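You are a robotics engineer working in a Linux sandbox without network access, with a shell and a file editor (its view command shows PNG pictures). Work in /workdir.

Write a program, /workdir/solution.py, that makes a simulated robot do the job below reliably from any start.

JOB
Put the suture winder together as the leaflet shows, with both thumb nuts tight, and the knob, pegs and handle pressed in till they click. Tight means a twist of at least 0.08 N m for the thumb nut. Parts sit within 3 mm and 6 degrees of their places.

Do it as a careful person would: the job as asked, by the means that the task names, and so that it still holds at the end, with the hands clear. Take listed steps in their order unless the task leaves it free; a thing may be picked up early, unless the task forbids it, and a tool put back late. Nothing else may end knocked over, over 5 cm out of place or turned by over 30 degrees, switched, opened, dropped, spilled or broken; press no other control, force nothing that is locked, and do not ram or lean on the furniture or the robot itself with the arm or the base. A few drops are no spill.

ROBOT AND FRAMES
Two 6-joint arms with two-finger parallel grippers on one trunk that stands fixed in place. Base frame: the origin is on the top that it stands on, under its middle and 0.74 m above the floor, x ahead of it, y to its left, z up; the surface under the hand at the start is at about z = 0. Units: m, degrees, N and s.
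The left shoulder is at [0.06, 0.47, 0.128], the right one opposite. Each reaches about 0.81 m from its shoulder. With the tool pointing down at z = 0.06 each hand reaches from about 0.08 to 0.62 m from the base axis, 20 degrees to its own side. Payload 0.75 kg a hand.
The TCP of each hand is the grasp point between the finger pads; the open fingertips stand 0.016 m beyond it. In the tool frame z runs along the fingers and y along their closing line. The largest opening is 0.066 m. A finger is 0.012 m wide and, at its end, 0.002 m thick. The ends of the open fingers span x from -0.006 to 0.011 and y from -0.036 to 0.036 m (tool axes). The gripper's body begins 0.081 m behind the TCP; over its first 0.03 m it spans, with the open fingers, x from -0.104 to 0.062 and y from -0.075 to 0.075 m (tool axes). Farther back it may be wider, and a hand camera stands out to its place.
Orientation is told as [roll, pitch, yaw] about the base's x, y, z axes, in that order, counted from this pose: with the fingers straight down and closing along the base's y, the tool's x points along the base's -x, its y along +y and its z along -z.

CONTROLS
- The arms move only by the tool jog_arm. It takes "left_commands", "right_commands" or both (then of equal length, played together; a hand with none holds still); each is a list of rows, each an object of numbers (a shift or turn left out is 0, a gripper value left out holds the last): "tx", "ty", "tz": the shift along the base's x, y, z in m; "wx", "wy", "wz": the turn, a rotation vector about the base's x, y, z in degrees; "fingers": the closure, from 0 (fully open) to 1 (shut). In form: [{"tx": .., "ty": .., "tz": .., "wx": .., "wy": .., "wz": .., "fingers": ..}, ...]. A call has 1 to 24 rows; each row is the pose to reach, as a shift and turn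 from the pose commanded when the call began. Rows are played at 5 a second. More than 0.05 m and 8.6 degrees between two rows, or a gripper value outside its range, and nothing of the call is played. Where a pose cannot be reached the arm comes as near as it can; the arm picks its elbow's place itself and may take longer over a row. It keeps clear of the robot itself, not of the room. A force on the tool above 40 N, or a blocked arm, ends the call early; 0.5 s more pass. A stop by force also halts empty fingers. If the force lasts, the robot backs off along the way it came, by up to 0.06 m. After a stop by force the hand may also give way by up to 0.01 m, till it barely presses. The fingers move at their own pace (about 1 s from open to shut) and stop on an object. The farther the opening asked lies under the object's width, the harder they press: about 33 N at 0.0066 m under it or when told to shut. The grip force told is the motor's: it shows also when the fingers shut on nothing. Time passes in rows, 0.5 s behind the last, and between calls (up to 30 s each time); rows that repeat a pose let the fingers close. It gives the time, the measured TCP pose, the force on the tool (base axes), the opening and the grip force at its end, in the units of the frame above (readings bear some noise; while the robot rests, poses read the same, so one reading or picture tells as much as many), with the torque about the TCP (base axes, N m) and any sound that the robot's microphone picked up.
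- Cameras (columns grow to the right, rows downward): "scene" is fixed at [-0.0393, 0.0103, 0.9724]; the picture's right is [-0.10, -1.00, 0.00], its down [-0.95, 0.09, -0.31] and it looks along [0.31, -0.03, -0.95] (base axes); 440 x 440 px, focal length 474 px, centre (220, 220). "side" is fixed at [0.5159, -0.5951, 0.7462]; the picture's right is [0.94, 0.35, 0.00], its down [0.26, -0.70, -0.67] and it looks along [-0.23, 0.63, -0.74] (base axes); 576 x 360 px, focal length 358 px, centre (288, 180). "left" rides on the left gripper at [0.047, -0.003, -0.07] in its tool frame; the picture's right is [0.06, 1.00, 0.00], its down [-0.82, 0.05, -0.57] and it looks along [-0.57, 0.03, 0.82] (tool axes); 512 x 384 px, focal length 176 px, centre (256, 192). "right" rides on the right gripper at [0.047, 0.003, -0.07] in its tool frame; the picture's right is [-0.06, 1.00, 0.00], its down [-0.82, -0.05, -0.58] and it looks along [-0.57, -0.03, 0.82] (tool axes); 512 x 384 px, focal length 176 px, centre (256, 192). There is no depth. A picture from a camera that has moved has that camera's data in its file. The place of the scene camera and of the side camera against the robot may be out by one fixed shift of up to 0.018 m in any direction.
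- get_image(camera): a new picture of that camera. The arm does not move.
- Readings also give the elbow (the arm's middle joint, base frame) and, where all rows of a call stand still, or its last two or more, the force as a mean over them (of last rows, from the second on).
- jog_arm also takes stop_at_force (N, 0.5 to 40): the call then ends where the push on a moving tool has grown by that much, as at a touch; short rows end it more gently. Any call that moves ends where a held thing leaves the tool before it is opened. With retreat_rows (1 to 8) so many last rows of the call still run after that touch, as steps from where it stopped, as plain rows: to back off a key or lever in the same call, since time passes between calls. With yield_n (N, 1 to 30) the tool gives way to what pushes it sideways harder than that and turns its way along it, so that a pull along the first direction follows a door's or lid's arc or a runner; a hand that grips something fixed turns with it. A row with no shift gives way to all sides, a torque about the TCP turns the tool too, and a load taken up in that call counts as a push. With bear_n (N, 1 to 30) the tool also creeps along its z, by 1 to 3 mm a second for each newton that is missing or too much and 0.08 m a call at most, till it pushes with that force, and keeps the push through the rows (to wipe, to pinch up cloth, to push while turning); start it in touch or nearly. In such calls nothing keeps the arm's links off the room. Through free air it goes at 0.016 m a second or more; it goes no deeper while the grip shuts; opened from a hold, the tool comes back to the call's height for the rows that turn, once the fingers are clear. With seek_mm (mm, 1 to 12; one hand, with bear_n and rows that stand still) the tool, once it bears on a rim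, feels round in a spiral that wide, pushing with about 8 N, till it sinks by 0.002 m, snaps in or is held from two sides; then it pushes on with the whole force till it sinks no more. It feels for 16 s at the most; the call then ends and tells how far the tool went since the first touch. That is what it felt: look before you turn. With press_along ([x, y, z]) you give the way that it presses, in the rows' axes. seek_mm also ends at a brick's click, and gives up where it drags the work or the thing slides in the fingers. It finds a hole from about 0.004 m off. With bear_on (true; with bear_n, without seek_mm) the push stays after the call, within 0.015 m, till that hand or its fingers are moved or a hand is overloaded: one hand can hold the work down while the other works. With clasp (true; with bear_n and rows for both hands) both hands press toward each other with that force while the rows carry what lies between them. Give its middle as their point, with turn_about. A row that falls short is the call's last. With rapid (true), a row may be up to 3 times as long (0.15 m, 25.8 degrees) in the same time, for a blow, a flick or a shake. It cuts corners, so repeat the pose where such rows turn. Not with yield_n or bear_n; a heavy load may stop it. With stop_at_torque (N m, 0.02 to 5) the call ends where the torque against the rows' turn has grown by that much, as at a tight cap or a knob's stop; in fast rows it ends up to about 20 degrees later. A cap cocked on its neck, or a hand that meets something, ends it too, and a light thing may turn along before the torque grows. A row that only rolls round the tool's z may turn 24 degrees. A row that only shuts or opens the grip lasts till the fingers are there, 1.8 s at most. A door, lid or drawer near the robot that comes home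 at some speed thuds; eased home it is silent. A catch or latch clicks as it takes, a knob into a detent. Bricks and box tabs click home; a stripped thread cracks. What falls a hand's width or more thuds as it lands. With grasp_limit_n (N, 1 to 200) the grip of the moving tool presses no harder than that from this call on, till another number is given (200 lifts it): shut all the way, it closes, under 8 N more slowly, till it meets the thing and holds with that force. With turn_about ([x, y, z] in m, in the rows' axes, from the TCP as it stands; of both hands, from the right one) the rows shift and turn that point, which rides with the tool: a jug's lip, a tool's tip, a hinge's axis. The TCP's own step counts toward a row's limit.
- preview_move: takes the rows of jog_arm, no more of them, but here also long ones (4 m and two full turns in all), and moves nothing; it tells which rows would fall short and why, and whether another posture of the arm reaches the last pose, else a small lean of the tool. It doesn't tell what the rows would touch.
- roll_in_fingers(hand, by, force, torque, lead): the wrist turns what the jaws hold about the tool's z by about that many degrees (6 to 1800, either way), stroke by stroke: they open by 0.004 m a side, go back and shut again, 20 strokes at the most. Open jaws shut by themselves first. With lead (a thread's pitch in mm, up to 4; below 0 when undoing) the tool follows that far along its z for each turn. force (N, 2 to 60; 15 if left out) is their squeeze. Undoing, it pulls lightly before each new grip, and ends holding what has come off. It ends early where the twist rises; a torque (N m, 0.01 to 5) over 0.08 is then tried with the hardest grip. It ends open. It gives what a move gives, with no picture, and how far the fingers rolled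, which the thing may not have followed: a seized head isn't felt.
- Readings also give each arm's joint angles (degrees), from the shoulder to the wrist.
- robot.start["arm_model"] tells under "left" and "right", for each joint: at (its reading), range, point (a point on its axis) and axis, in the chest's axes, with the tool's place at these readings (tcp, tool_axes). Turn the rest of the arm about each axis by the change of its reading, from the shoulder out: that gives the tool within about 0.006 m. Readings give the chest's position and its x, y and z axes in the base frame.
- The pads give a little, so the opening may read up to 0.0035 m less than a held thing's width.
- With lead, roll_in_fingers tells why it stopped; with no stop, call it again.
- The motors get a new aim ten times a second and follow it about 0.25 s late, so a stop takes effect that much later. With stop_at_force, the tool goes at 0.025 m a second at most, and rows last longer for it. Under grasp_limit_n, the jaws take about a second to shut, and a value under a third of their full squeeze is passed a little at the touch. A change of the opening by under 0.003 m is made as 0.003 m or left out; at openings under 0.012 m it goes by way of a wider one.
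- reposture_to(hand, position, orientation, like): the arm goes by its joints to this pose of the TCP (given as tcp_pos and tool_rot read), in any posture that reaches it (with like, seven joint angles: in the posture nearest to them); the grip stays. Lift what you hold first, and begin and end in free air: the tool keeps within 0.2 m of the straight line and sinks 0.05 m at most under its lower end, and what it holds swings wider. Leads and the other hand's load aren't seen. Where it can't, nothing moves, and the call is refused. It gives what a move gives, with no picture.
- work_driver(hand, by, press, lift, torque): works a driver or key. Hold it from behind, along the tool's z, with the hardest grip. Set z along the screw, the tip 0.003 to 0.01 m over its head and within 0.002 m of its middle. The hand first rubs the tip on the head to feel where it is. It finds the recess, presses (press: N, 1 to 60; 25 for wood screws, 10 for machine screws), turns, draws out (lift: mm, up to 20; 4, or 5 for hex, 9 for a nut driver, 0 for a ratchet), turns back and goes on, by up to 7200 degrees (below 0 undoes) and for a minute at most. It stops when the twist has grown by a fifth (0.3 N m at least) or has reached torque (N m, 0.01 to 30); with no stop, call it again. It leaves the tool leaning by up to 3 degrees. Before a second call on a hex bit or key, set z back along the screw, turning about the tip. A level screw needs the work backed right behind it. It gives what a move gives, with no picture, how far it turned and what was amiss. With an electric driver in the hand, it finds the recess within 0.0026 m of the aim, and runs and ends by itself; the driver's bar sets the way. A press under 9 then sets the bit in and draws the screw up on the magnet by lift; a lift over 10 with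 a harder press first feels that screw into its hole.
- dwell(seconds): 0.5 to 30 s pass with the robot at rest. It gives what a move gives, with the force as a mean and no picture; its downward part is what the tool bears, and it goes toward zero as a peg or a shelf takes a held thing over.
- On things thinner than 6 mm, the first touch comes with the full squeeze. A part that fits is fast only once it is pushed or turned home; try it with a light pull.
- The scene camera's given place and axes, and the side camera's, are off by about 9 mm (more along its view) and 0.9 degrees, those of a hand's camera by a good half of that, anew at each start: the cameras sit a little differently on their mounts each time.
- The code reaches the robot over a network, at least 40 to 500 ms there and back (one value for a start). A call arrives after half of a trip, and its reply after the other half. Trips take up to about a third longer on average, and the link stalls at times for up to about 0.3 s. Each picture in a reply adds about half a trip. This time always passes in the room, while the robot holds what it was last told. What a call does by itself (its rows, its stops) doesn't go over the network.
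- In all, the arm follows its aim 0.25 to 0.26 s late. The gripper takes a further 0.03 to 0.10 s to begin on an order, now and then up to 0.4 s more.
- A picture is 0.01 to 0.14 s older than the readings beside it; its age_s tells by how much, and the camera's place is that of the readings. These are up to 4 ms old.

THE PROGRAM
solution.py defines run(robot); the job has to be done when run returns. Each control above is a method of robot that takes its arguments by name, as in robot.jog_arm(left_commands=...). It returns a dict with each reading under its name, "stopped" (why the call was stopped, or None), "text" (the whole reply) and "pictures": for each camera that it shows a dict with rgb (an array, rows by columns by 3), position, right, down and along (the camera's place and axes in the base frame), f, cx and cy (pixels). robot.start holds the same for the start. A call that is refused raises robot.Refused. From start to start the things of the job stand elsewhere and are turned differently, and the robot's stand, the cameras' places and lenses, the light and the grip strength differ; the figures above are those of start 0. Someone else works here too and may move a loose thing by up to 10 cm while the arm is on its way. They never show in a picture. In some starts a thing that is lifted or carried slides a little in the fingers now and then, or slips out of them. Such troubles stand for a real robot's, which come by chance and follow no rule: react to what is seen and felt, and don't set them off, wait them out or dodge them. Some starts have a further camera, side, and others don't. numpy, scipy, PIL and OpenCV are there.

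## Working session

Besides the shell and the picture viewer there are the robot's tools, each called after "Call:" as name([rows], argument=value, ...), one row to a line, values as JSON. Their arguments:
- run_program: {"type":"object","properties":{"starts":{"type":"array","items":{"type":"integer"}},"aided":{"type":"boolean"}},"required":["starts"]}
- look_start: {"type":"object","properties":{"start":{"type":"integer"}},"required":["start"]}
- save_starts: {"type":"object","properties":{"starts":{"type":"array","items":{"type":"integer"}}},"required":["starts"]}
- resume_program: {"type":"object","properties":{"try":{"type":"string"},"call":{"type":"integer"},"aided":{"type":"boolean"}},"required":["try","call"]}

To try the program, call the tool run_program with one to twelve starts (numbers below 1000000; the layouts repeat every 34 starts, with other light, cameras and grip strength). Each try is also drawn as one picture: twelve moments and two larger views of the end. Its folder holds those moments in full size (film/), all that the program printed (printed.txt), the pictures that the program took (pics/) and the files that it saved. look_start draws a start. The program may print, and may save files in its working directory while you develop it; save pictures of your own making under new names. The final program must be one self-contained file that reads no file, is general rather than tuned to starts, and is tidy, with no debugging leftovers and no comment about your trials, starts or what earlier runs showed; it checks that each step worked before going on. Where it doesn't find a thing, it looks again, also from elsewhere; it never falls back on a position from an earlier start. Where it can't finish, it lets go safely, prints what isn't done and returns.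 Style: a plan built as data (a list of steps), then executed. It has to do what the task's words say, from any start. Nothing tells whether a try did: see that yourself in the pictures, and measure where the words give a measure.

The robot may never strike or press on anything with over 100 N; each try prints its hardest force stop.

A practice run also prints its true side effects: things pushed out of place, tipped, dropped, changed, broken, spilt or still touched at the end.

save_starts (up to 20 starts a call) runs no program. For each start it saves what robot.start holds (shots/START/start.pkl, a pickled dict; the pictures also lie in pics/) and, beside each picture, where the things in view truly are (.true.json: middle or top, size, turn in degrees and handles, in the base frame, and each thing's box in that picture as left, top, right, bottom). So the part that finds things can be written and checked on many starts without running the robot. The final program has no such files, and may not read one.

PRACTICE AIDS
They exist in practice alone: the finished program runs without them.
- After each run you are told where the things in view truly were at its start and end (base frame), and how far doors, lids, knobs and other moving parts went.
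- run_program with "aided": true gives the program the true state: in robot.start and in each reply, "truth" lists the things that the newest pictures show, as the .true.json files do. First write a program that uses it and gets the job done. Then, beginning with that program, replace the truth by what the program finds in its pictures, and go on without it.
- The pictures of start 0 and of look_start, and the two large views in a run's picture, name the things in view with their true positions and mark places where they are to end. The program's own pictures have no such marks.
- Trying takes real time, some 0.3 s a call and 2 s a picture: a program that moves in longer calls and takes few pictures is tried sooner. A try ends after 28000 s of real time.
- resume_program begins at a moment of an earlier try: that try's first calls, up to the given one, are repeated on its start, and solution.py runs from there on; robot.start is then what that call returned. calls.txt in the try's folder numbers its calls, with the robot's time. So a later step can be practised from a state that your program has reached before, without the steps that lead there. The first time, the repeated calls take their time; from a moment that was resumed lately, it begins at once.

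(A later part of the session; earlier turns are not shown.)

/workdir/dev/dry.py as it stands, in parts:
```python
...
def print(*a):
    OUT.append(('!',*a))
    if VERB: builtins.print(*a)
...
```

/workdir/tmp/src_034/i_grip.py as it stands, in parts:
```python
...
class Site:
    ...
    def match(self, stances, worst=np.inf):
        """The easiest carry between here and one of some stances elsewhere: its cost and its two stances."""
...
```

```bash
cd /workdir && cat src/h2_find.py src/i_grip.py
```

```text
# ---------------------------------------------------------------- finding things

def spins(step, full=360):
    return pose(rotation=rz(np.radians(np.arange(0, full, step))))


@dataclass
class Look:
    """A thing's most telling patch: its paint, radius and middle (mm); and the tilts at which the thing can rest,
    the usual one first, each with the span of turns on the table that look different; and the turn after which
    it looks nearly the same."""
    paint: str
    size: float
    anchor: tuple
    tilts: dict
    twin: float = 360


LOOKS = {
    "base": Look("blue", 100, (0, 0, 14), {0: 360}, 180),
    "leaflet": Look("blue", 30, (80, -71, 44), {0: 360}),
    "rest": Look("wood", 85, (0, 0, 10), {0: 360}, 90),
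    "block": Look("wood", 35, (0, 0, 14), {0: 180}),
    "reel": Look("black", 30, (0, 0, 10.5), {90: 180, 0: 1}),
    "axle": Look("black", 11, (0, 0, 61), {80.8: 360, 180: 1}),
    "knob": Look("red", 11, (0, 0, 9), {90: 360, 0: 1, 180: 1}, 180),
    "roller": Look("white", 12, (0, 0, 10), {0: 1, 90: 180}),
    "winding wheel": Look("white", 41, (0, 0, 10), {0: 1}),
    "crank wheel": Look("red", 36, (0, 0, 10), {0: 1}),
    "nut": Look("brass", 11, (0, 0, 6), {0: 1, 90: 180}),
    "peg": Look("steel", 10, (0, 0, 31), {90: 180}),
    "handle": Look("black", 11, (0, 0, 28), {90: 360}, 180),
}


@functools.cache
def resting(kind, tilt=None):
    """The pose in which a thing rests at a tilt, with its patch over the origin."""
    tilt = next(iter(LOOKS[kind].tilts)) if tilt is None else tilt
    rotation = ry(tilt * DEG)
    lowest = (SHAPES[kind].skin(0.002)[0] @ rotation[2]).min() if tilt else 0
    return pose(-np.r_[(rotation @ LOOKS[kind].anchor)[:2] * MM, lowest], rotation)


NESTS = {
    "reel": ("rest", [at_mm(-10.5, 40, 54.5, ry(90 * DEG))]),
    "axle": ("rest", [at_mm(9, -50, 21.8, ry(-90 * DEG))]),
    "knob": ("rest", [at_mm(40.2, -48.8, 21.5, ry(90 * DEG))]),
    "peg": ("block", [at_mm(x, 0, 7) for x in BLOCK_HOLES]),
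}
KEY_HOLES = {"winding wheel": np.array([(-PEG_CIRCLE, 0, 13), (PEG_CIRCLE, 0, 13)]) * MM,
             "crank wheel": np.array([(HANDLE_CIRCLE, 0, 13)]) * MM}


def likeness(hues, paint):
    """How likely hues are for a paint, with room for odd ones."""
    return (1 + misfit(hues, paint) / 6) ** -4.5 / PAINT_SPREAD.prod(1)[paint]


def alike(thing, frame, other):
    """Whether two poses have a thing at about the same spot with its axis the same way."""
    return frame[:3, 2] @ other[:3, 2] > 0.85 and norm(carry(frame - other, thing.shape.middle)) < 0.012


class Scan:
    """A picture set against all that is expected in it, to find what isn't."""

    def __init__(self, shot, bodies):
        self.shot, self.picture, self.eye = shot, shot.picture, shot.frame()
        self.view, self.hues = inverse(self.eye), hue(shot.picture.smooth)
        pixels = np.mgrid[1:self.picture.size[1]:3, 1:self.picture.size[0]:3][::-1].transpose(1, 2, 0)
        self.rays = self.picture.rays(pixels)
        self.depth, self.paint = np.full(pixels.shape[:2], np.inf), np.full(pixels.shape[:2], PAINT["any"])
        self.expect(bodies)

    def expect(self, bodies):
        depth, paint = (found.reshape(self.depth.shape) for found in cast(bodies, self.rays.reshape(-1, 3)))
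        self.paint, self.depth = np.where(depth < self.depth, paint, self.paint), np.minimum(depth, self.depth)

    def at(self, points, margin=0.004):
        """For points in the robot's axes: whether they can be seen, their hues, and the paint expected there."""
        seen = points @ self.view[:3, :3].T + self.view[:3, 3]
        pixels = self.picture.project(seen)
        column, row = np.moveaxis((pixels + 0.5).clip(0, self.picture.size - 1).astype(int), -1, 0)
        behind, depth = self.paint[row // 3, column // 3], self.depth[row // 3, column // 3]
        visible = (seen[..., 2] > 0.02) & self.picture.inside(pixels, 1) & (seen[..., 2] < depth + margin)
        return visible & (behind != PAINT["mask"]), self.hues[row, column], behind

    def chances(self, points, paints, margin=0.004):
        """The chances that points show the paints, what is expected behind them, or something else; 0 if hidden."""
        visible, hues, behind = self.at(points, margin)
        chances = np.array([likeness(hues, paints), likeness(hues, behind) + 0.3 * likeness(hues, PAINT["table"]),
                            0.5 * likeness(hues, PAINT["any"])])
        return chances * (visible / chances.sum(0))

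    def template(self, shape, frame):
        """Points on the face that a shape shows, their paints, and points just outside its outline."""
        local = self.view @ frame
        corners = self.picture.project(carry(local, shape.skin(shape.radius / 4)[0]))
        low, high = (corner.clip(-60, self.picture.size + 60) for corner in (corners.min(0), corners.max(0)))
        step = max(np.sqrt((high - low).prod() / 300), 0.8)
        pixels = np.stack(np.meshgrid(*(np.arange(a - 2.5 * step, b + 3 * step, step) for a, b in zip(low, high))), -1)
        rays = self.picture.rays(pixels)
        depth, paint = (a.reshape(rays.shape[:2]) for a in cast([(shape, local)], rays.reshape(-1, 3)))
        depth = np.minimum(depth, 9.0)
        near, far = (cv2.erode(depth, np.ones((size, size))) for size in (3, 5))
        inside, halo = (depth < 9) & (paint != PAINT["mask"]), (far < 9) & (near == 9)
        return (carry(self.eye, rays[inside] * depth[inside, None]), paint[inside],
                carry(self.eye, rays[halo] * far[halo, None]))

    def agreement(self, template, moves, lonely):
        """How well a template, moved in each of some ways, agrees with the picture, and how much of it is seen.

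        `lonely` is how much it counts that its surroundings look as expected.
        """
        points, paints, halo = template
        if len(points) < 6 or len(halo) < 6:
            return np.zeros((2, len(moves)))
        own, usual, odd = self.chances(carry(moves, points), paints).mean(-1)
        more, _, clutter = self.chances(carry(moves, halo), np.bincount(paints).argmax()).mean(-1)
        return np.array([own - lonely * (more + clutter), own + usual + odd])


class Finder:
    """Searches some pictures for things."""

    CELL = 0.005

    def __init__(self, world, shots, things):
        self.world, self.sought = world, list(things)
        self.scans = [Scan(shot, world.bodies(shot, things)) for shot in shots]
        self.grid = np.mgrid[tuple(slice(*span, self.CELL) for span in Obstacles.WALLS.T)].transpose(1, 2, 0)
        self.heights = np.zeros(self.grid.shape[:2])
        self.usable = np.min([norm_of(self.grid - shoulder[:2]) for shoulder in SHOULDERS.values()], 0) < 0.75
        self.usable &= norm_of(self.grid) > 0.065
        for (x, y, _), (back, radius) in itertools.product(SHOULDERS.values(), ((0, 0.12), (0.13, 0.09))):
            self.usable &= norm_of(self.grid - (x - back, y)) > radius
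        for thing in world.known():
            if thing not in things and not isinstance(thing.parent, Arm):
                self.pile(thing)

    def cells(self, points):
        return tuple(((points[..., :2] - self.grid[0, 0]) / self.CELL + 0.5).astype(int)
                     .clip(0, np.array(self.heights.shape) - 1).T)

    def pile(self, thing):
        if thing.kind == "leaflet":
            local = carry(inverse(thing.frame()), np.dstack([self.grid, 0 * self.heights]))
            self.usable &= (abs(local[..., :2]) > thing.shape.high[:2] + 0.01).any(-1)
        else:
            points = thing.points()
            np.maximum.at(self.heights, self.cells(points), points[:, 2])
            self.usable[self.cells(points)] &= thing.shape.radius > 0.04

    def seeds(self, kind, count):
        """Spots where the pictures agree on a patch of the thing's paint and size."""
        look, votes = LOOKS[kind], np.zeros((2, *self.heights.shape))
        points = np.dstack([self.grid, self.heights + carry(resting(kind), np.array(look.anchor) * MM)[2]])
        for scan in self.scans:
            chances = scan.chances(points, PAINT[look.paint], 0.01)
            votes += np.array([chances[0], chances.sum(0)]) / norm_of(points - scan.eye[:3, 3]).clip(0.15)
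        votes, size = self.usable * votes[0] / (votes[1] + 1), 0.5 * look.size * MM / self.CELL
        merit = cv2.GaussianBlur(votes, (0, 0), size) - cv2.GaussianBlur(votes, (0, 0), 2.2 * size)
        for _ in range(count):
            best = np.unravel_index(merit.argmax(), merit.shape)
            if merit[best] < 0.015:
                return
            merit[norm_of(self.grid - self.grid[best]) < 2 * look.size * MM] = 0
            yield np.r_[self.grid[best], self.heights[best]]

    def views(self, shape, frame, count):
        """The scans that show the most of a shape."""
        points = carry(frame, shape.skin(shape.radius / 2)[0])
        merits = [scan.at(points)[0].mean() ** 2 / (norm(points.mean(0) - scan.eye[:3, 3]) + 0.1)
                  for scan in self.scans]
        return [self.scans[k] for k in np.argsort(merits)[::-1][:count] if merits[k] > 0.1]

    def climb(self, kind, frame, scans, reach, swing, lonely=1.0):
        """Shifts and turns a pose on the table to where it agrees best with the scans; gives its score too."""
        templates = [scan.template(SHAPES[kind], frame) for scan in scans]
        middle = pose(carry(frame, np.array(LOOKS[kind].anchor) * MM))
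        steps = np.array(list(itertools.product((0, -1, 1), (0, -1, 1), (0, -1, 1) if swing else (0,))))
        move, lonely = np.zeros(3), lonely * np.interp(SHAPES[kind].radius, (0.06, 0.12, 0.25), (1.5, 0.8, 0.2))
        for scale in (0.6, 0.4, 0.25, 0.12):
            tries = move + scale * steps * [reach, reach, swing]
            moves = middle @ pose(tries * [1, 1, 0], rz(tries[:, 2])) @ inverse(middle)
            total, seen = sum(scan.agreement(template, moves, lonely) for scan, template in zip(scans, templates))
            scores = total / (0.7 * seen + 0.3 * len(scans))
            move, score, best = tries[scores.argmax()], scores.max(), moves[scores.argmax()]
        return score, best @ frame

    def tried(self, kind, frames, lonely=1.0):
        """Scores of poses as they are, give or take a little."""
        return [self.climb(kind, frame, scans, 0.005, 0, lonely) for frame in frames
                if (scans := self.views(SHAPES[kind], frame, 4))]

    def anywhere(self, kind, count, views):
        """Up to `count` scored poses in which a thing may lie about, sifted by so many views."""
        look, shape, rough, found = LOOKS[kind], SHAPES[kind], [], []
        scale = np.repeat([min(shape.radius, 0.08), 0.8], 3)
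        for spot in self.seeds(kind, 2 * views):
            for order, (tilt, span) in enumerate(look.tilts.items()):
                for frame in pose(spot) @ spins(30, span) @ resting(kind, tilt):
                    scans, swing = self.views(shape, frame, 4), (span > 1) * 15 * DEG
                    if scans:
                        score, frame = self.climb(kind, frame, scans[:views], 0.7 * look.size * MM, swing)
                        rough.append((score - 0.1 * bool(order), 0.1 * bool(order), frame, scans, swing))
        for _, handicap, frame, scans, swing in sorted(rough, key=lambda entry: -entry[0]):
            if len(found) < count and all(norm(difference(frame, other) / scale) > 0.7 for _, other in found):
                for share in (1, 0.4):
                    score, frame = self.climb(kind, frame, scans, 0.4 * share * look.size * MM, share * swing)
                found.append((score - handicap, frame))
        return [(score, frame) for score, frame in found
                if shape.radius > 0.04 or self.usable[self.cells(carry(frame, shape.middle))]]

    def merit(self, thing, score, frame):
        """Adds to a pose's score how well its edges fit, and how well the parts that nest in the thing do."""
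        scans, doubt = self.views(thing.shape, frame, 3), spread_of(2 + thing.shape.radius / MM / 20, 3)
        fits = [fit(scan.picture, thing.shape, scan.view @ frame, doubt, self.world.bodies(scan.shot, self.sought))
                for scan in scans]
        guests = {other.kind for other in self.sought if NESTS.get(other.kind, ("",))[0] == thing.name}
        nested = [score for kind in guests for score, _ in self.tried(kind, frame @ np.array(NESTS[kind][1]), 0)]
        extent = 1 if thing.kind in GRIPS else min(sum(found.points for found in fits) * MM / thing.shape.radius, 1)
        return score + extent * np.mean([found.plain_share for found in fits] or 0) + 0.3 * sum(nested)

    def keyed(self, thing, frame, scans):
        """The wheel turned so that its holes lie on the dark spots."""
        frames, darkness = frame @ spins(3), 0
        for scan in scans:
            visible, hues, _ = scan.at(carry(frames, KEY_HOLES[thing.kind]))
            if visible.any():
                contrast = (np.median(hues[visible, 0]) - hues[..., 0]) * visible
                darkness = darkness + contrast.sum(1) / norm(frame[:3, 3] - scan.eye[:3, 3])
        return frames[np.argmax(sum(np.roll(darkness, k) for k in range(-2, 3)))]

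    def choose(self, thing, places, trusted):
        """The best pose for a thing, at one of some likely places or else anywhere; None if none will do.

        Where it matches a trusted pose, that tells which end of it is which. A spot where the hand has more than
        once come away empty counts for less.
        """
        look, enough = LOOKS[thing.kind], 0.65 if thing.kind == "peg" else 0.8 if thing.kind in GRIPS else 1.1
        taken = [other.middle() for other in self.world.known()
                 if other.kind == thing.kind and other not in self.sought]

        def rated(scored, bonus=0.0):
            return [(self.merit(thing, score, frame) + bonus - 0.6 * max(thing.letdowns_at(frame) - 1, 0), frame)
                    for score, frame in scored if score > -0.3
                    and all(norm((carry(frame, thing.shape.middle) - spot)[:2]) > 0.016 for spot in taken)]

        found = rated(self.tried(thing.kind, places), 0.3)
        for plenty, count, views in ((0.75 if thing.kind == "peg" else 1.75, 4, 2), (enough + 0.1, 12, 4)):
            if max([merit for merit, _ in found], default=0) < plenty:
                found += rated(self.anywhere(thing.kind, count, views))
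        log("find", thing.name, len(self.scans), str([(round(float(score), 2), (carry(f, thing.shape.middle) / MM).round().astype(int).tolist()) for score, f in sorted(found, key=lambda e: -e[0])[:3]]).replace(" ", ""))
        merit, frame = max(found, key=lambda entry: entry[0], default=(0, None))
        if merit < enough:
            return None
        if look.twin < 360 and carry(frame, thing.shape.middle)[2] < thing.shape.radius + 0.002:
            pivot = pose(carry(frame, np.array(look.anchor) * MM))
            found = rated(self.tried(thing.kind, pivot @ spins(look.twin) @ inverse(pivot) @ frame))
            log("  twins", [round(float(m), 2) for m, _ in found])
            frame = max(found, key=lambda entry: entry[0] + 0.6 * any(alike(thing, entry[1], at) for at in trusted),
                        default=(0, frame))[1]
        return frame

    def find(self, thing, places=()):
        """Looks for a thing, first where it was, at the given places and in its nests; believes it if it is there."""
        host, nests = NESTS.get(thing.kind, ("base", []))
        host = self.world.things[host]
        nests = [host.frame() @ nest for nest in nests if host.known]
        places = list(places) + nests
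        frame = self.choose(thing, [thing.frame()] * thing.known + places, [thing.frame()] * thing.ends_known + places)
        if frame is None:
            return False
        self.sought.remove(thing)
        scans = self.views(thing.shape, frame, 4)
        slack = 2 + thing.shape.radius / MM / 20
        nest = next((nest for nest in nests if norm(carry(nest - frame, thing.shape.middle)) < 0.01), None)
        if nest is not None and thing.kind == "peg":
            frame, slack = nest, 0.7
        thing.put(None if nest is None else host, frame, spread_of((slack, slack, 0.3), (0.1, 0.1, 4)))
        self.refine(thing, scans)
        if thing.kind in KEY_HOLES:
            thing.put(None, self.keyed(thing, thing.frame(), scans), spread_of((1, 1, 0.3), (0.1, 0.1, 4)))
            self.refine(thing, scans[:2])
        self.pile(thing)
        for scan in self.scans:
            scan.expect([(thing.shape, scan.view @ thing.frame())])
        return True

    def refine(self, thing, scans):
        for scan in scans:
            self.world.measure(scan.shot, thing)

    def calibrate(self):
        """Learns the arms' errors and the cameras' mounts from how the base looks in each picture."""
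        world, base = self.world, self.world.things["base"]
        scans, guesses = self.views(base.shape, base.frame(), len(self.scans)), []
        for scan in scans:
            frame = base.frame()
            for reach, swing in ((0.06, 10 * DEG), (0.02, 4 * DEG)):
                _, frame = self.climb("base", frame, [scan], reach, swing)
            guesses.append(scan.view @ frame)
        for _ in range(2):
            for arm in world.arms.values():
                arm.forget()
            base.put(None, base.frame(), spread_of((30, 30, 0.1), (0.05, 0.05, 5)))
            for scan in self.scans:
                world.measure_fingers(scan.shot)
            seen = set()
            for k, shot in enumerate(scan.shot for scan in scans):
                found = world.outline_fit(shot, base, shot.frame() @ guesses[k])
                good = world.believe(shot, base, found, 0.6)
                guesses[k] = found.frame if good else inverse(shot.frame()) @ base.frame()
                seen |= {shot.arm} if good else set()
        return seen


# ---------------------------------------------------------------- choosing how to hold a part

@dataclass(eq=False)
class Grip:
    """A part's pose in the tool's axes, and its width between the fingers."""
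    hold: np.ndarray
    width: float


def grips(height, width, slants, depth=None, step=360):
    """Grips over a part's diameter, with its axis slanted against the fingers.

    The middles of the fingertips stand at `height` on the axis, or beside it so that they reach `depth` past it.
    """
    found = []
    for slant in sorted({sign * slant * DEG for slant in slants for sign in (-1, 1)}):
        beside = 0 if depth is None else np.sign(slant) * (depth - 5 * abs(np.cos(slant)))
        hold = pose(FINGERTIP, ry(slant) @ TOOL_DOWN) @ at_mm(-beside, 0, -height)
        found += [Grip(hold @ spin, width * MM) for spin in spins(step)]
    return found


def end_grips(length, depth):
    """Grips from end to end of a part, with the fingertips `depth` past its axis."""
    return [Grip(at_mm(3, 0, 16 - depth, rx(side * 90 * DEG)) @ at_mm(0, 0, -length / 2), length * MM)
            for side in (-1, 1)]


# Grips for fitting a part, and further ones that only do for moving it to where it can be taken anew.
GRIPS = {
    "reel": end_grips(21, -27),
    "axle": grips(61.5, 24, (40, 50, 60, 70), depth=3) + grips(63.5, 24, (80, 90), depth=3),
    "knob": grips(8.5, 24, (40, 50, 60, 70, 85), depth=4.5),
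    "roller": grips(4, 24, (0, 15)) + grips(5.5, 24, (30, 45)),
    "winding wheel": grips(18, 26, (0, 15, 30), step=20),
    "crank wheel": grips(18, 26, (0, 15, 30), step=20),
    "nut": grips(4.5, 22, (0, 15, 30, 45)),
    "peg": grips(18, 7, (0, 15), depth=5) + grips(24, 7, (30, 45), depth=5) + grips(36, 7, (45, 55), depth=2.5),
    "handle": grips(26, 16, (45, 52, 60, 85), depth=5.5) + grips(33, 16, (45, 52, 60), depth=5.5),
}
SPARE_GRIPS = {
    "reel": end_grips(21, -34),
    "axle": grips(61, 24, (0, 20, 105, 120, 135), depth=2.5) + grips(40, 7.8, (60, 75, 90, 105, 120), depth=2.5),
    "knob": grips(8.5, 24, (0, 20, 100, 120, 140, 160, 180), depth=3) + end_grips(18, 1),
    "roller": grips(10, 24, range(0, 181, 20), depth=5) + end_grips(20, -5),
    "winding wheel": grips(21, 26, (20, 45), depth=2, step=20),
    "crank wheel": grips(21, 26, (20, 45), depth=2, step=20),
    "nut": grips(6, 22, range(0, 181, 20), depth=4) + end_grips(12, -4),
    "peg": [grip for height in (12, 31, 50) for grip in grips(height, 7, range(50, 131, 20), depth=2.3)],
    "handle": grips(28, 16, range(45, 136, 15), depth=3) + end_grips(44, 3.5),
}
NUT_MIDDLE = np.array([0, 0, 11]) * MM
SCREWING = {tilt: Grip(pose(NUT_MIDDLE, ry(tilt * DEG) @ TOOL_DOWN) @ at_mm(0, 0, -7.5), 22 * MM)
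            for tilt in range(-16, 17, 4)}
TURNS = {kind: spins({"winding wheel": 180, "crank wheel": 360}.get(kind, 10)) for kind in GRIPS}


def strain(postures, tools):
    """How awkward postures are: the tool far from upright, or joints near their limits."""
    near = np.exp(-np.minimum(postures - LOWEST, HIGHEST - postures).clip(0) / (10 * DEG)) @ [1, 1, 2, 1, 1, 0.5]
    return np.arccos(-tools[..., 2, 2].clip(-1, 1)) ** 2 + near + 0.1 * abs(postures[..., 3])


@dataclass(eq=False)
class Stance:
    """An arm's way to hold a part at a site; `away` leads from there to where the hand hovers."""
    arm: Arm
    grip: Grip
    tool: np.ndarray
    away: np.ndarray
    opening: float
    cost: float

    def hover(self):
        return backward(self.arm.hand, shifted(self.tool, self.away))


NO_STANCE = Stance(None, None, None, None, 0.0, np.inf)


class Site:
    """Where a part is to be taken or left, with the obstacles for each arm that may do it.

    The open fingers need `slack` on each side. `away` leads to where the hand hovers: a shift, or a distance back
    along the fingers.
    """

    def __init__(self, kind, frame, obstacles, slack, away):
        self.kind, self.frame, self.obstacles, self.slack, self.away = kind, frame, obstacles, slack, away
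        self.choices, self.best = functools.cache(self.choices), functools.cache(self.best)

    def raised(self, height):
        return Site(self.kind, shifted(self.frame, height * EZ), self.obstacles, self.slack, self.away)

    def choices(self, arm, grip):
        """Tool poses, ways out, postures and costs for each turn round the part's axis, whatever is in the way."""
        tools = self.frame @ TURNS[self.kind] @ inverse(grip.hold)
        aways = -self.away * tools[:, :3, 2] if np.isscalar(self.away) else np.tile(self.away, (len(tools), 1))
        postures = backward(arm.hand, shifted(tools[:, None], aways[:, None] * np.c_[[0, 0.3, 0.65, 1]]))
        usable = (leeway(postures).min(1) > 2 * DEG) & (abs(np.diff(postures, axis=1)).max((1, 2)) < 0.6)
        return tools, aways, postures, np.where(usable, strain(postures, tools[:, None]).mean(1), np.inf)

    def bound(self, arm, grip):
        return self.choices(arm, grip)[3].min()

    def best(self, arm, grip):
        tools, aways, postures, costs = self.choices(arm, grip)
        opening = min(grip.width + 2 * self.slack, FULL_OPENING)
        balls, obstacles, best = hand_balls(opening), self.obstacles[arm], NO_STANCE
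        for k in np.argsort(costs):
            if costs[k] + 0.1 >= best.cost:
                break
            middles, radii = arm_balls(arm.hand, postures[k], balls)
            fingers = radii < 0.011
            far = obstacles.gaps(middles[:, ~fingers], radii[~fingers]).min()
            if far < 3 * MM:
                continue
            shut = carry(tools[k], hand_balls(grip.width)[fingers[:len(balls)], :3])
            near = obstacles.gaps(np.stack([shut, *middles[:2, fingers]]), radii[fingers]).min()
            cost = costs[k] + 1.5 * np.exp(-near / (2 * MM)) + 3 * np.exp(-far / (5 * MM))
            if near > 0.3 * MM and cost < best.cost:
                best = Stance(arm, grip, tools[k], aways[k], opening, cost)
        return best

    def stances(self, grips):
        """The best stance for each arm and grip that has one, the cheapest first."""
        found = (self.best(arm, grip) for arm in self.obstacles for grip in grips)
        return sorted((stance for stance in found if stance is not NO_STANCE), key=lambda stance: stance.cost)

    def match(self, stances, worst=np.inf):
        """The easiest carry between here and one of some stances elsewhere: its cost and its two stances."""
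        best = (np.inf, None, None)
        for there in stances:
            choice = (there.arm, there.grip)
            if there.cost < worst and there.arm in self.obstacles and there.cost + self.bound(*choice) < worst:
                if there.cost + self.best(*choice).cost < worst:
                    worst = there.cost + self.best(*choice).cost
                    best = (worst, self.best(*choice), there)
        return best
```

```bash
cd /workdir && cat src/d_parts.py; cat dev/main.py | head -80 | cut -c1-200
```

```text
# ---------------------------------------------------------------- what the things look like (mm)

PLATE_TOP = 14.2
STUDS = ((30.3, -35.1), (92.85, 11.75))
POST = (-88.0, -58.3)
CHEEKS = (-88.0, 25.0, 67.0)
CHEEK_FACE = 18.6
BLOCK_HOLES = (-45.0, 0.0, 45.0)
PEG_CIRCLE, HANDLE_CIRCLE = 29.0, 26.0


def base_solids():
    x, y, z = CHEEKS
    solids = box("blue", (-145, 145), (-82.5, 82.5), (0, PLATE_TOP), 3)
    solids += box("white", (-35.1, 55.5), (49.9, 66.2), (PLATE_TOP, PLATE_TOP + 0.2))
    for stud in STUDS:
        solids += lathe("brass", [(9, PLATE_TOP), (9, 18)], (*stud, 0))
        solids += lathe("steel", [(3.95, 18), (3.95, 45.6), (3, 45.6), (3, 56.7), (2, 57.7)], (*stud, 0))
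    solids += lathe("navy", [(7, PLATE_TOP), (7, 52)], (*POST, 0)) + disc("white", 7, (*POST, 52))
    solids += lathe("steel", [(2.9, 52), (2.9, 77), (1.9, 78)], (*POST, 0))
    for side in (-1, 1):
        faces = (x + side * 12.45, x + side * CHEEK_FACE)
        solids += hull("navy", [(face, y + end * half, height) for face in faces for end in (-1, 1)
                                for half, height in ((20, PLATE_TOP), (20, 70), (11, 80))])
        solids += disc("navy hole", 4.4, (faces[0], y, z), -side * EX)
        solids += disc("navy hole", 4.4, (faces[1], y, z), side * EX)
        solids += box("black", (x - 12.45, x + 12.45), sorted((y + side * 25.5, y + side * 32.8)), (PLATE_TOP, 23.2))
    return solids


def rest_solids():
    solids = box("wood", (-85, 85), (-85, 85), (0, 9.8), 1.5) + box("wood", (-3, 1), (-62.5, -37.5), (9.8, 18))
    for side in (-1, 1):
        solids += box("wood", sorted((side * 12.8, side * 20.2)), (0, 80), (9.8, 33.8))
        for xs, y, top in (((-61, -43), -50, 17.2), ((40, 57), -49.5, 15)):
            solids += box("wood", xs, sorted((y + side * 10.8, y + side * 14.9)), (9.8, top))
    return solids


def block_solids():
    corners = [(sx * x, sy * y, z) for x, y in ((67.5, 17), (66.6, 19.1), (64.5, 20))
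               for sx in (-1, 1) for sy in (-1, 1) for z in (0, 18)]
    return hull("wood", corners) + [solid for x in BLOCK_HOLES for solid in disc("wood hole", 4.3, (x, 0, 18))]


def leaflet_solids():
    """A tent card with three dark pictures; the rest of its print is masked."""
    def patch(paint, corners, proud):
        return hull(paint, [(x, 0.578 * z - 97 - proud + y, z) for x, z in corners for y in (0, 1)])

    def oblong(xs, zs):
        return list(itertools.product(xs, zs))

    return (patch("paper", oblong((-210, 210), (2, 265)), 0)
            + hull("mask", [(x, y, z) for x in (-205, 205) for y, z in ((-85, 0), (96, 0), (58, 258))])
            + patch("mask", oblong((-202, 202), (80, 261)), 0.3) + patch("mask", oblong((-135, -60), (28, 80)), 0.9)
            + patch("blue", [(-195, 187), (-180, 206), (-103, 193), (-112, 171)], 0.6)
            + patch("blue", [(-163, 37), (-138, 60), (-37, 43), (-54, 19)], 0.6)
            + patch("blue", oblong((41, 162), (15, 73)), 0.6) + patch("mask", oblong((95, 158), (17, 64)), 0.9))


def reel_solids():
    solids = lathe("yellow", [(38.6, 3), (38.6, 18)])
    for side in (-1, 1):
        middle, axis = np.array([0, 0, 10.5]), side * EZ
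        solids += lathe("black", [(43.6, 7.5), (44.4, 8.3), (44.4, 9.65), (43.6, 10.45)], middle, axis)
        solids += disc("print", 38.4, middle + 10.45 * axis, axis) + disc("mask", 13, middle + 10.48 * axis, axis)
    return solids


def bored(paint, radius, height):
    return disc(paint, radius, (0, 0, height)) + disc(paint, radius, (0, 0, 0), -EZ)


def wheel_solids(paint, rim, holes, hole_radius):
    """A disc with the given profile of its rim, a hub, and holes."""
    solids = lathe(paint, rim + [(12.8, 13), (12.8, 27), (12, 28)]) + bored(paint + " hole", 4.1, 28)
    return solids + [solid for x in holes for solid in disc(paint + " hole", hole_radius, (x, 0, 13))]


# A part's z is its axis: it goes into its place with the end at z = 0 first.
SHAPES = {name: Shape(solids) for name, solids in {
    "table": box("table", (-800, 1000), (-900, 900), (-10, 0)),
    "base": base_solids(),
    "rest": rest_solids(),
    "block": block_solids(),
    "leaflet": leaflet_solids(),
    "reel": reel_solids(),
    "axle": (lathe("steel", [(1.5, 0), (3.9, 3), (3.9, 53)])
             + lathe("black", [(11.3, 53), (12, 53.7), (12, 68.3), (11.3, 69)])),
    "knob": lathe("red", [(11.3, 0), (12, 0.7), (12, 15.7), (9.7, 18)]) + disc("red hole", 4.2, (0, 0, 0), -EZ),
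    "roller": (lathe("gloss", [(11.5, 0), (12, 0.5), (12, 6.5), (10, 10), (12, 13.5), (12, 19.3)])
               + lathe("white", [(12, 19.3), (12, 19.5), (11.5, 20)]) + bored("white hole", 3.25, 20)),
    "winding wheel": wheel_solids("white", [(40, 0), (41, 1), (41, 12), (40, 13)], (-PEG_CIRCLE, PEG_CIRCLE), 3.75),
    "crank wheel": (wheel_solids("red", [(35, 0), (35.9, 1), (35.9, 2.5), (35, 2.5), (35, 10.5), (35.9, 10.5),
                                         (35.9, 12), (35, 13)], (HANDLE_CIRCLE,), 3.25)
                    + lathe("black", [(35.6, 2.5), (35.6, 10.5)])),
    "nut": lathe("brass", [(10.2, 0), (11, 0.8), (11, 11.2), (10.2, 12)]) + bored("any", 3.1, 12),
    "peg": lathe("steel", [(2.9, 0), (3.5, 0.6), (3.5, 61.4), (2.9, 62)]),
    "handle": (lathe("steel", [(2.4, 0), (3, 0.6), (3, 11.5)])
               + lathe("black", [(5.8, 11.5), (7.6, 16), (7.6, 42.3), (5.9, 44)])),
}.items()}


# ---------------------------------------------------------------- the gripper (tool axes)

FULL_OPENING = 0.066
FINGERTIP = np.array([3.0, 0, 16.0]) * MM


def finger_solids(side, opening=0.0):
    """One finger: its sharp end, and a mask for the rest."""
    tip = [(x, y, 16) for x in (-1.9, 8) for y in (0.16, 1.95)]
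    waist = [(x, y, -25.9) for x in (-16.9, 16.4) for y in (4.25, 20.3)]
    root = [(x, y, -24) for x in (-17.5, 17) for y in (3, 21)]
    root += [(x, y, z) for x, z in ((-32, -60), (28.5, -42), (30.5, -72)) for y in (6, 26)]
    return [solid for paint, points in (("finger", tip + waist), ("mask", root))
            for solid in hull(paint, np.add(points, (0, opening / 2 / MM, 0)) * (1, side, 1))]


@functools.lru_cache(64)
def fingers_at(opening):
    return Shape(finger_solids(1, opening) + finger_solids(-1, opening))
import traceback
_run=run
_World=World
LAST={}
def run(robot):
    to_file();r=Proxy(robot);t0=time.time()
    class W(_World):
        def __init__(s,rb): super().__init__(rb);LAST['w']=s
    globals()['World']=W
    depth=[0]
    for m in('mount','tighten'):
        def wrap_(f):
            def g(self,name,**k):
                r.tag=name;log('==',f.__name__,name,'call',r.n,'shot',len(SHOTS),'t %.0f'%r.time,'real %.0f'%(time.time()-t0))
                depth[0]+=1
                try: f(self,name,**k)
                except Trouble as t:
                    if depth[0]>1: raise
                    print('Giving (dev goes on):',t);let_go(self)
                finally: depth[0]-=1
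            return g
        setattr(Fitter,m,wrap_(getattr(Fitter,m)))
    try: _run(r)
    except Exception: print(traceback.format_exc()[-1500:])
    finally:
        save_logs(LAST['w']);print('calls',r.n,'shots',len(SHOTS),'real %.0f cpu %.0f'%(time.time()-t0,time.process_time()))
if os.path.exists('/workdir/dev/opts.py'): exec(open('/workdir/dev/opts.py').read())
```

```bash
cd /workdir && ls runs | sed 's/_start.*//' | sort | uniq -c | tail -22 | tr '\n' ' '; echo; grep -n "def state" -A8 dev/harness.py | cut -c1-260; grep -n "def said" -A4 dev/harness.py | cut -c1-200; for f in runs/03[0-5]_*/dev.txt runs/02[5-9]_*/dev.txt; do awk -v F=$f '/^== /{cur=$3" "$4} /seek/{ if (cur ~ /peg|handle/) print F, cur, substr(prev,1,200), "||", substr($0,1,160)} {prev=$0}' $f; done 2>/dev/null | cut -c1-420 | head -40
```

```text
      1 013       1 014       1 015       1 016       1 017       1 018       1 019       1 020       1 021       1 022       1 023       1 024       1 025       1 026       3 028       6 029      12 030      12 031      12 032      12 033      12 034       6 035 
65:def state(h,t,tag=''):
66-    a=t.parent;s,o=h.progress(t);print(tag,'short %.1f off %.1f'%(s/MM,o/MM),'F',a.force.round(0),'op %.1f'%(a.opening/MM),a.reply['stopped'] or '')
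67-def said(a):
68-    T=a['text'];print('   >>',' | '.join(l for l in T.split('\n') if not any(k in l[:24] for k in('left_','right_','chest','joints allow','stops so far')))[:520])
69-MOVES=[]
70-_follow=Arm.follow
71-def follow_logged(self,postures,pace=.04,opening=None,learn=True):
72-    j0,a0,x0=self.joints.copy(),self.aim.copy(),self.extra_lags.copy();want=np.atleast_2d(postures)-self.errors.angles-self.play.angles
73-    _follow(self,postures,pace,opening,learn)
67:def said(a):
68-    T=a['text'];print('   >>',' | '.join(l for l in T.split('\n') if not any(k in l[:24] for k in('left_','right_','chest','joints allow','stops so far')))[:520])
69-MOVES=[]
70-_follow=Arm.follow
71-def follow_logged(self,postures,pace=.04,opening=None,learn=True):
runs/030_start0/dev.txt handle call    >> time: 795.0 | the right tool went since the first touch: [0.0006, -0.0007, -0.008] | stopped in row 2 (right hand): it sank and bears again, or is held from two sides; the commanded pose is now  ||    seek short -0.1 off 2.8 F [ 1.  0. -1.] op 14.5 
runs/030_start23/dev.txt handle call    >> time: 1102.5 | the left tool went since the first touch: [-0.0048, -0.0036, -0.0096] | stopped in row 2 (left hand): it sank and bears again, or is held from two sides; the commanded pose is now ||    seek short -0.3 off 5.1 F [-4.  2.  1.] op 14.6 
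runs/031_start13/dev.txt handle call    >> time: 835.6 | the right tool went since the first touch: [-0.0025, 0.0066, -0.0084] | stopped in row 2 (right hand): it sank and bears again, or is held from two sides; the commanded pose is now ||    seek short 1.4 off 7.7 F [-0. -0.  0.] op 14.4 
runs/031_start22/dev.txt handle call    >> time: 1002.9 | the right tool went since the first touch: [-0.0081, 0.0009, -0.0095] | stopped in row 2 (right hand): it sank and bears again, or is held from two sides; the commanded pose is no ||    seek short 0.6 off 6.0 F [-2. -1. -0.] op 14.3 
runs/033_start29/dev.txt handle call    >> time: 952.8 ||    seek short -0.3 off 2.7 F [-1. -0. -0.] op 14.3 
runs/033_start39/dev.txt handle call    >> time: 967.6 ||    seek short -0.1 off 2.5 F [ 0.  2. -1.] op 14.4 
runs/033_start41/dev.txt second peg    >> time: 1051.8 ||    seek short 8.4 off 1.3 F [ 0.  1. -1.] op 5.5 
runs/033_start42/dev.txt second peg    >> time: 5832.1 ||    seek short 9.0 off 4.9 F [-4. -1. -2.] op 5.6 
runs/029_start5/dev.txt first peg    >> time: 941.2 | the right tool went since the first touch: [0.0056, -0.0075, -0.0099] | stopped in row 2 (right hand): it sank and bears again, or is held from two sides; the commanded pose is now ||    seek short 0.5 off 8.5 F [-1. -2.  0.] op 5.5 
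```

```bash
cd /workdir && for s in 41 42; do echo "---- 033_$s"; awk '/^== mount second peg/{p=1} p' runs/033_start$s/dev.txt | cut -c1-150 | head -70; done; ls runs/034_start42; cat runs/034_start42/printed.txt | cut -c1-200 | tail -20
```

```text
---- 033_41
== mount second peg call 546 shot 104 t 977 real 699
   holes -3.0
find second peg 1 [(1.39,[368,-172,38]),(1.38,[368,-172,38]),(0.42,[387,-265,38])]
   plan 0.37 right 
   shifted base ((0.32), (0.7)) [ 0.35  0.41  0.59  0.04  1.06 -1.47]
   reach ((0.48), (0.47)) ['base', 'block']
   reach ((0.51), (0.5)) ['block']
   closed 5.5 32.8
   in hand ((0.38), (0.4)) [-0.31  0.   -0.31  0.    0.    0.  ] ['base', 'block']
   in hand ((0.39), (0.47)) [-0.31  0.   -0.31  0.    0.    0.  ] ['base', 'rest']
   in hand ((0.44), (0.46)) [-0.31  0.   -0.31  0.    0.    0.  ] ['base', 'rest']
   feed short 9.9 off 1.4 F [1. 2. 5.] op 5.5 
   feed short 9.4 off 1.6 F [ 3.  8. 11.] op 5.5 
   feed short 9.5 off 1.0 F [ 6. 15.  3.] op 5.5 
   feed short 9.2 off 1.1 F [ -4. -12.   5.] op 5.5 
   feed short 9.2 off 1.6 F [ -5. -16.   5.] op 5.5 
   in hand ((0.5), (0.52)) [-0.29  0.1  -0.03 -0.19 -0.29 -0.  ] ['base', 'rest']
   >> time: 1051.8
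   seek short 8.4 off 1.3 F [ 0.  1. -1.] op 5.5 
   in hand ((0.43), (0.46)) [-0.29  0.1  -0.03 -0.19 -0.29 -0.  ] ['base', 'rest']
Mishap with the second peg: the second peg sticks.
   holes -9.0
   in hand ((0.6), (0.64)) [ 0.63  0.28 -0.56 -0.39  2.96  0.01] ['base']
   in hand ((0.7), (0.72)) [ 0.57  0.34 -0.43 -0.46  3.07  0.01] ['base']
   feed short 6.4 off 0.2 F [ -3. -10.  -2.] op 5.5 
   feed short 4.1 off 0.7 F [2. 4. 6.] op 5.5 
   feed short 2.7 off 0.7 F [3. 8. 7.] op 5.5 
   feed short 2.6 off 0.6 F [3. 7. 7.] op 5.5 
   feed short 2.4 off 0.5 F [ 0. -0.  7.] op 5.5 
   press 4 4 short 2.4 off 0.6 F [-2. -7.  5.] op 5.5 
   press 8 4 short 1.7 off 0.7 F [-1. -5.  7.] op 5.5 
   press 12 4 short -1.1 off 0.8 F [4. 8. 9.] op 5.5 
   press 16 5 short -2.9 off 0.2 F [-1. -4.  9.] op 5.5 
   in hand ((0.44), (0.46)) [ 0.58  0.34 -0.43 -0.46  3.07  0.01] ['base']
   square up 6.11
   seated? [-0.82  1.03] 0.33
Done: mount the second peg.
calls 611 shots 120 real 784 cpu 60
---- 033_42
== mount second peg call 2411 shot 890 t 5542 real 2603
find block 0 []
find second peg 0 []
find block 1 [(1.97,[235,-252,9])]
find second peg 1 [(1.27,[246,-206,39]),(1.24,[246,-207,38]),(0.46,[229,-260,39])]
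find second peg 1 [(0.9,[244,-214,39]),(0.88,[244,-213,39]),(0.39,[236,-257,39])]
   plan 2.5 right 
   reach ((0.68), (0.7)) ['base', 'block']
   reach ((0.76), (0.78)) ['base', 'block']
Mishap with the second peg: the robot refused jog_arm (row 1 steps farther than a row can; nothing moved).
And then: the robot refused jog_arm (row 1 steps farther than a row can; nothing moved).
find block 0 []
find second peg 0 []
find block 1 [(1.79,[237,-261,9])]
find second peg 1 [(0.61,[452,-271,36]),(0.58,[448,-271,41]),(0.48,[554,-253,4])]
Skipping a view: there is no free way for the right arm.
Skipping a view: there is no free way for the right arm.
find block 9 [(2.03,[234,-260,10])]
find second peg 9 [(1.32,[243,-215,39]),(1.04,[243,-215,39]),(0.46,[449,-273,41])]
Skipping a view: there is no free way for the right arm.
Skipping a view: there is no free way for the right arm.
Skipping a view: there is no free way for the right arm.
Skipping a view: there is no free way for the right arm.
Skipping a view: there is no free way for the right arm.
Skipping a view: there is no free way for the right arm.
Skipping a view: there is no free way for the right arm.
Skipping a view: there is no free way for the right arm.
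Skipping a view: there is no free way for the right arm.
find block 10 [(2.03,[235,-260,10])]
find second peg 10 [(1.3,[243,-215,39]),(1.27,[243,-215,39]),(0.64,[241,-260,39])]
find second peg 1 [(0.75,[243,-215,39]),(0.73,[243,-215,39]),(0.54,[599,-445,4])]
   plan 2.51 right 
   reach ((0.59), (0.62)) ['base', 'block']
   reach ((0.48), (0.48)) ['base', 'block']
   closed 5.6 33.7
   in hand ((0.16), (0.22)) [-3.33 -0.   -1.9   0.   -0.   -0.  ] ['base', 'block']
   in hand ((0.15), (0.12)) [-3.33 -0.   -1.9   0.   -0.   -0.  ] ['base']
   in hand ((0.22), (0.18)) [-3.33 -0.   -1.9   0.   -0.   -0.  ] ['base']
   feed short 8.9 off 9.3 F [-0.  1.  6.] op 5.6 
   feed short 9.0 off 4.3 F [-1. -4.  8.] op 5.6 
   feed short 9.1 off 3.7 F [ 0. -1.  8.] op 5.6 
   feed short 9.0 off 4.0 F [ 2.  4. 10.] op 5.6 
   feed short 9.0 off 5.3 F [-1. -2. 11.] op 5.6 
   in hand ((0.15), (0.11)) [-3.33 -0.   -1.9   0.   -0.   -0.  ] ['base']
   >> time: 5832.1
   seek short 9.0 off 4.9 F [-4. -1. -2.] op 5.6 
   in hand ((0.21), (0.22)) [-3.33 -0.   -1.9   0.   -0.   -0.  ] ['base']
Mishap with the second peg: the second peg sticks.
   put down 2.37
   shifted block ((0.58), (0.88)) [ 5.56 -0.83 -1.64 -0.   -0.36 -0.01]
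   in hand ((0.11), (0.11)) [-3.33 -0.   -1.9   0.   -0.   -0.  ] ['base', 'block']
find base 0 []
find base 0 []
find base 10 [(2.04,[373,-30,40])]
  twins [1.73, 1.19]
find base 20 [(2.06,[371,-29,40])]
  twins [1.75, 1.23]
Mishap with the second peg: the base is nowhere to be seen.
find second peg 1 [(1.43,[112,-262,4])]
   plan 4.69 right 
   reach ((0.64), (0.66)) ['block']
   reach ((0.5), (0.52)) ['block']
   closed 5.4 33.0
   in hand ((0.42), (0.42)) [-0.09  0.   -0.18 -0.    0.    0.  ] ['base', 'block']
Mishap with the second peg: there is no free way for the right arm.
   put down 1.19
   in hand ((0.75), (0.8)) [ 0.48 -0.35  0.58  0.25 -0.02 -0.42] []
find base 0 []
find base 0 []
find base 10 [(2.06,[372,-29,40])]
calls.txt
film
film.png
pics
printed.txt
solution.py
Done: mount the knob.
Done: mount the roller.
Done: mount the winding wheel.
Done: mount the crank wheel.
Done: mount the first nut.
Done: tighten the first nut.
Done: mount the second nut.
Done: tighten the second nut.
Done: mount the handle.
Done: mount the first peg.
Mishap with the second peg: the second peg doesn't click.
Mishap with the second peg: the second peg doesn't click.
Mishap with the second peg: there is no place to put the second peg down.
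Mishap with the second peg: the second peg doesn't click.
Mishap with the second peg: there is no place to put the second peg down.
Mishap with the second peg: the second peg doesn't click.
Mishap with the second peg: there is no place to put the second peg down.
Giving up: the second peg won't go into its place.
Not done: mount the second peg.
The right hand isn't clear: there is no place to put the second peg down.
```

```bash
cd /workdir && cat > tmp/pressstat.py <<'E'
import re,glob,sys
import numpy as np
rows=[]
for f in sorted(glob.glob('runs/03[013]_*/dev.txt')+glob.glob('runs/029_*/dev.txt')):
    cur=None;last=None;pr=[]
    for l in open(f):
        if l.startswith('== '): cur=l.split('call')[0][9:].strip();last=None;pr=[]
        m=re.match(r'\s+feed short (\S+) off (\S+)',l)
        if m: last=float(m[1]);pr=[]
        m=re.match(r'\s+press (\d+) (\d+) short (\S+) off (\S+) F \[(.*)\]',l)
        if m: pr.append((int(m[1]),int(m[2]),float(m[3]),[float(x) for x in m[5].split()][2]))
        elif pr:
            rows.append((f[5:16],cur,last,pr));pr=[]
for kind in('handle','peg','knob'):
    print(kind)
    R=[r for r in rows if kind in r[1]]
    print(' stall',np.sort([r[2] for r in R if r[2] is not None]).round(1).tolist())
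    print(' travel',np.sort([r[2]-r[3][-1][2] for r in R if r[2] is not None]).round(1).tolist())
    print(' force',dict(zip(*[a.tolist() for a in np.unique([r[3][-1][0] for r in R],return_counts=True)])))
    print(' travel before last',np.sort([r[2]-r[3][-2][2] for r in R if r[2] is not None and len(r[3])>1]).round(1).tolist())
E
python3 tmp/pressstat.py | cut -c1-900
```

```text
handle
 stall [-0.8, -0.5, -0.4, 0.3, 0.3, 0.4, 0.4, 0.5, 0.6, 0.6, 0.7, 0.8, 0.9, 0.9, 0.9, 1.1, 1.2, 1.2, 1.3, 1.3, 1.3, 1.3, 1.4, 1.5, 1.6, 1.7, 2.0, 2.0, 2.0, 2.1, 2.5, 8.1, 8.4, 8.8, 9.6, 10.0, 10.0]
 travel [1.2, 1.5, 1.5, 1.6, 1.6, 1.6, 1.7, 1.7, 1.7, 2.0, 2.0, 2.1, 2.1, 2.4, 2.4, 2.6, 2.7, 2.7, 2.7, 2.7, 2.7, 2.8, 2.8, 3.0, 3.2, 3.6, 3.6, 3.7, 3.8, 4.4, 4.5, 9.2, 10.6, 10.7, 11.8, 12.1, 14.1]
 force {12: 16, 16: 17, 20: 1, 28: 1, 32: 1, 36: 1}
 travel before last [0.5, 0.6, 0.7, 0.8, 0.8, 0.8, 0.8, 0.8, 1.0, 1.0, 1.0, 1.1, 1.2, 1.6, 1.7, 1.7, 1.8, 1.8, 1.8, 1.9, 2.0, 2.1, 2.2, 2.3, 2.6, 2.6, 2.7, 2.8, 2.9, 2.9, 3.8, 9.0, 9.7, 9.9, 10.8, 11.0, 13.2]
peg
 stall [0.2, 0.7, 0.9, 1.1, 1.2, 1.2, 1.6, 1.6, 1.8, 1.9, 2.0, 2.0, 2.0, 2.0, 2.1, 2.1, 2.1, 2.2, 2.2, 2.3, 2.4, 2.4, 2.4, 2.4, 2.4, 2.4, 2.4, 2.6, 2.6, 2.6, 2.7, 2.7, 2.8, 2.8, 2.9, 2.9, 3.0, 3.0, 3.0, 3.0, 3.1, 3.1, 3.1, 3.2, 3.2, 3.2, 3.2, 3.4, 3.4, 3.4, 3.5, 3.5, 3.5, 3.6, 3.6, 3.6, 3.6, 3.7, 3.7, 3.7, 3.8, 3.8, 3.9, 3.9, 4.0, 4.0, 4.1, 4.1, 4.1, 4.2, 4.3, 4.4, 4.6, 4.6, 4.9, 5.8, 6.6]
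 travel [0.9, 2.6, 2.6, 2.7, 3.0, 3.1, 3.1, 3.2, 3.3, 3.3, 3.4, 3.6, 3.7, 3.7, 3.7, 3.8, 3.8, 4.0, 4.0, 4.1, 4.1, 4.1, 4.1, 4.2, 4.2, 4.2, 4.2, 4.3, 4.3, 4.3, 4.3, 4.4, 4.4, 4.4, 4.5, 4.6, 4.6, 4.6, 4.7, 4.7, 4.7, 4.7, 4.7, 4.7, 4.8, 4.8, 4.8, 4.8, 4.8, 4.9, 4.9, 4.9, 5.1, 5.1, 5.2, 5.2, 5.2, 5.3, 5.3, 5.3, 5.4, 5.4, 5.4, 5.4, 5.5, 5.5, 5.6, 5.7, 5.7, 6.0, 6.1, 6.2, 7.1, 9.0, 13.1, 43.0, 44.3]
 force {4: 2, 8: 18, 12: 36, 16: 14, 20: 3, 28: 1, 44: 3}
 travel before last [0.1, 0.2, 0.3, 0.3, 0.4, 0.4, 0.5, 0.7, 0.7, 0.8, 0.8, 0.8, 0.9, 1.0, 1.0, 1.0, 1.2, 1.3, 1.3, 1.3, 1.4, 1.5, 1.5, 1.6, 1.7, 1.7, 1.8, 1.8, 1.9, 1.9, 2.0, 2.1, 2.1, 2.1, 2.1, 2.1, 2.1, 2.2, 2.3, 2.3, 2.3, 2.3, 2.3, 2.3, 2.4, 2.4, 2.4, 2.4, 2.5, 2.5, 2.7, 2.8, 2.8, 2.9, 2.9, 2.9, 3.0, 3.0, 3.0, 3.1, 3.2, 3.2, 3.3, 3.5, 3.5, 3.5, 3.6, 3.7, 3.9, 3.9, 4.8, 7.0, 13.1, 40.3, 41.6]
knob
 stall [-1.2, -0.7, -0.6, -0.3, -0.1, 0.0, 0.1, 0.1, 0.1, 0.1, 0.2, 0.3, 0.3, 0.3, 0.3, 0.4, 0.4, 0.4, 0.4, 0.5, 0.5, 0.7, 0.7, 0.7, 1.1, 1.1, 1.4, 1.6, 1.6, 1.6, 1.6, 1.9, 2.0, 2.4, 2.9, 5.2, 5.3, 5.4, 7.7, 7.7, 9.6, 9.8, 10.7]
 travel [-0.4, -0.1, -0.1, 0.1, 0.2, 0.2, 0.3, 0.3, 0.3, 0.4, 0.4, 0.4, 0.5, 0.6, 0.7, 0.7, 0.7, 0.7, 0.8, 0.9, 0.9, 0.9, 1.0, 1.0, 1.1, 1.2, 1.2, 1.3, 1.4, 1.5, 1.5, 1.6, 2.3, 3.0, 3.6, 4.2, 5.9, 5.9, 8.2, 10.5, 10.6, 11.0, 11.1]
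 force {4: 1, 8: 9, 12: 26, 16: 4, 20: 2, 24: 1}
 travel before last [-0.6, -0.1, -0.1, -0.1, 0.0, 0.0, 0.0, 0.0, 0.0, 0.0, 0.1, 0.1, 0.1, 0.2, 0.2, 0.2, 0.2, 0.2, 0.3, 0.3, 0.3, 0.3, 0.3, 0.3, 0.4, 0.4, 0.5, 0.5, 0.6, 0.7, 0.7, 0.9, 1.3, 2.5, 3.0, 4.6, 4.7, 8.2, 10.3, 10.5, 10.9, 11.1]
```

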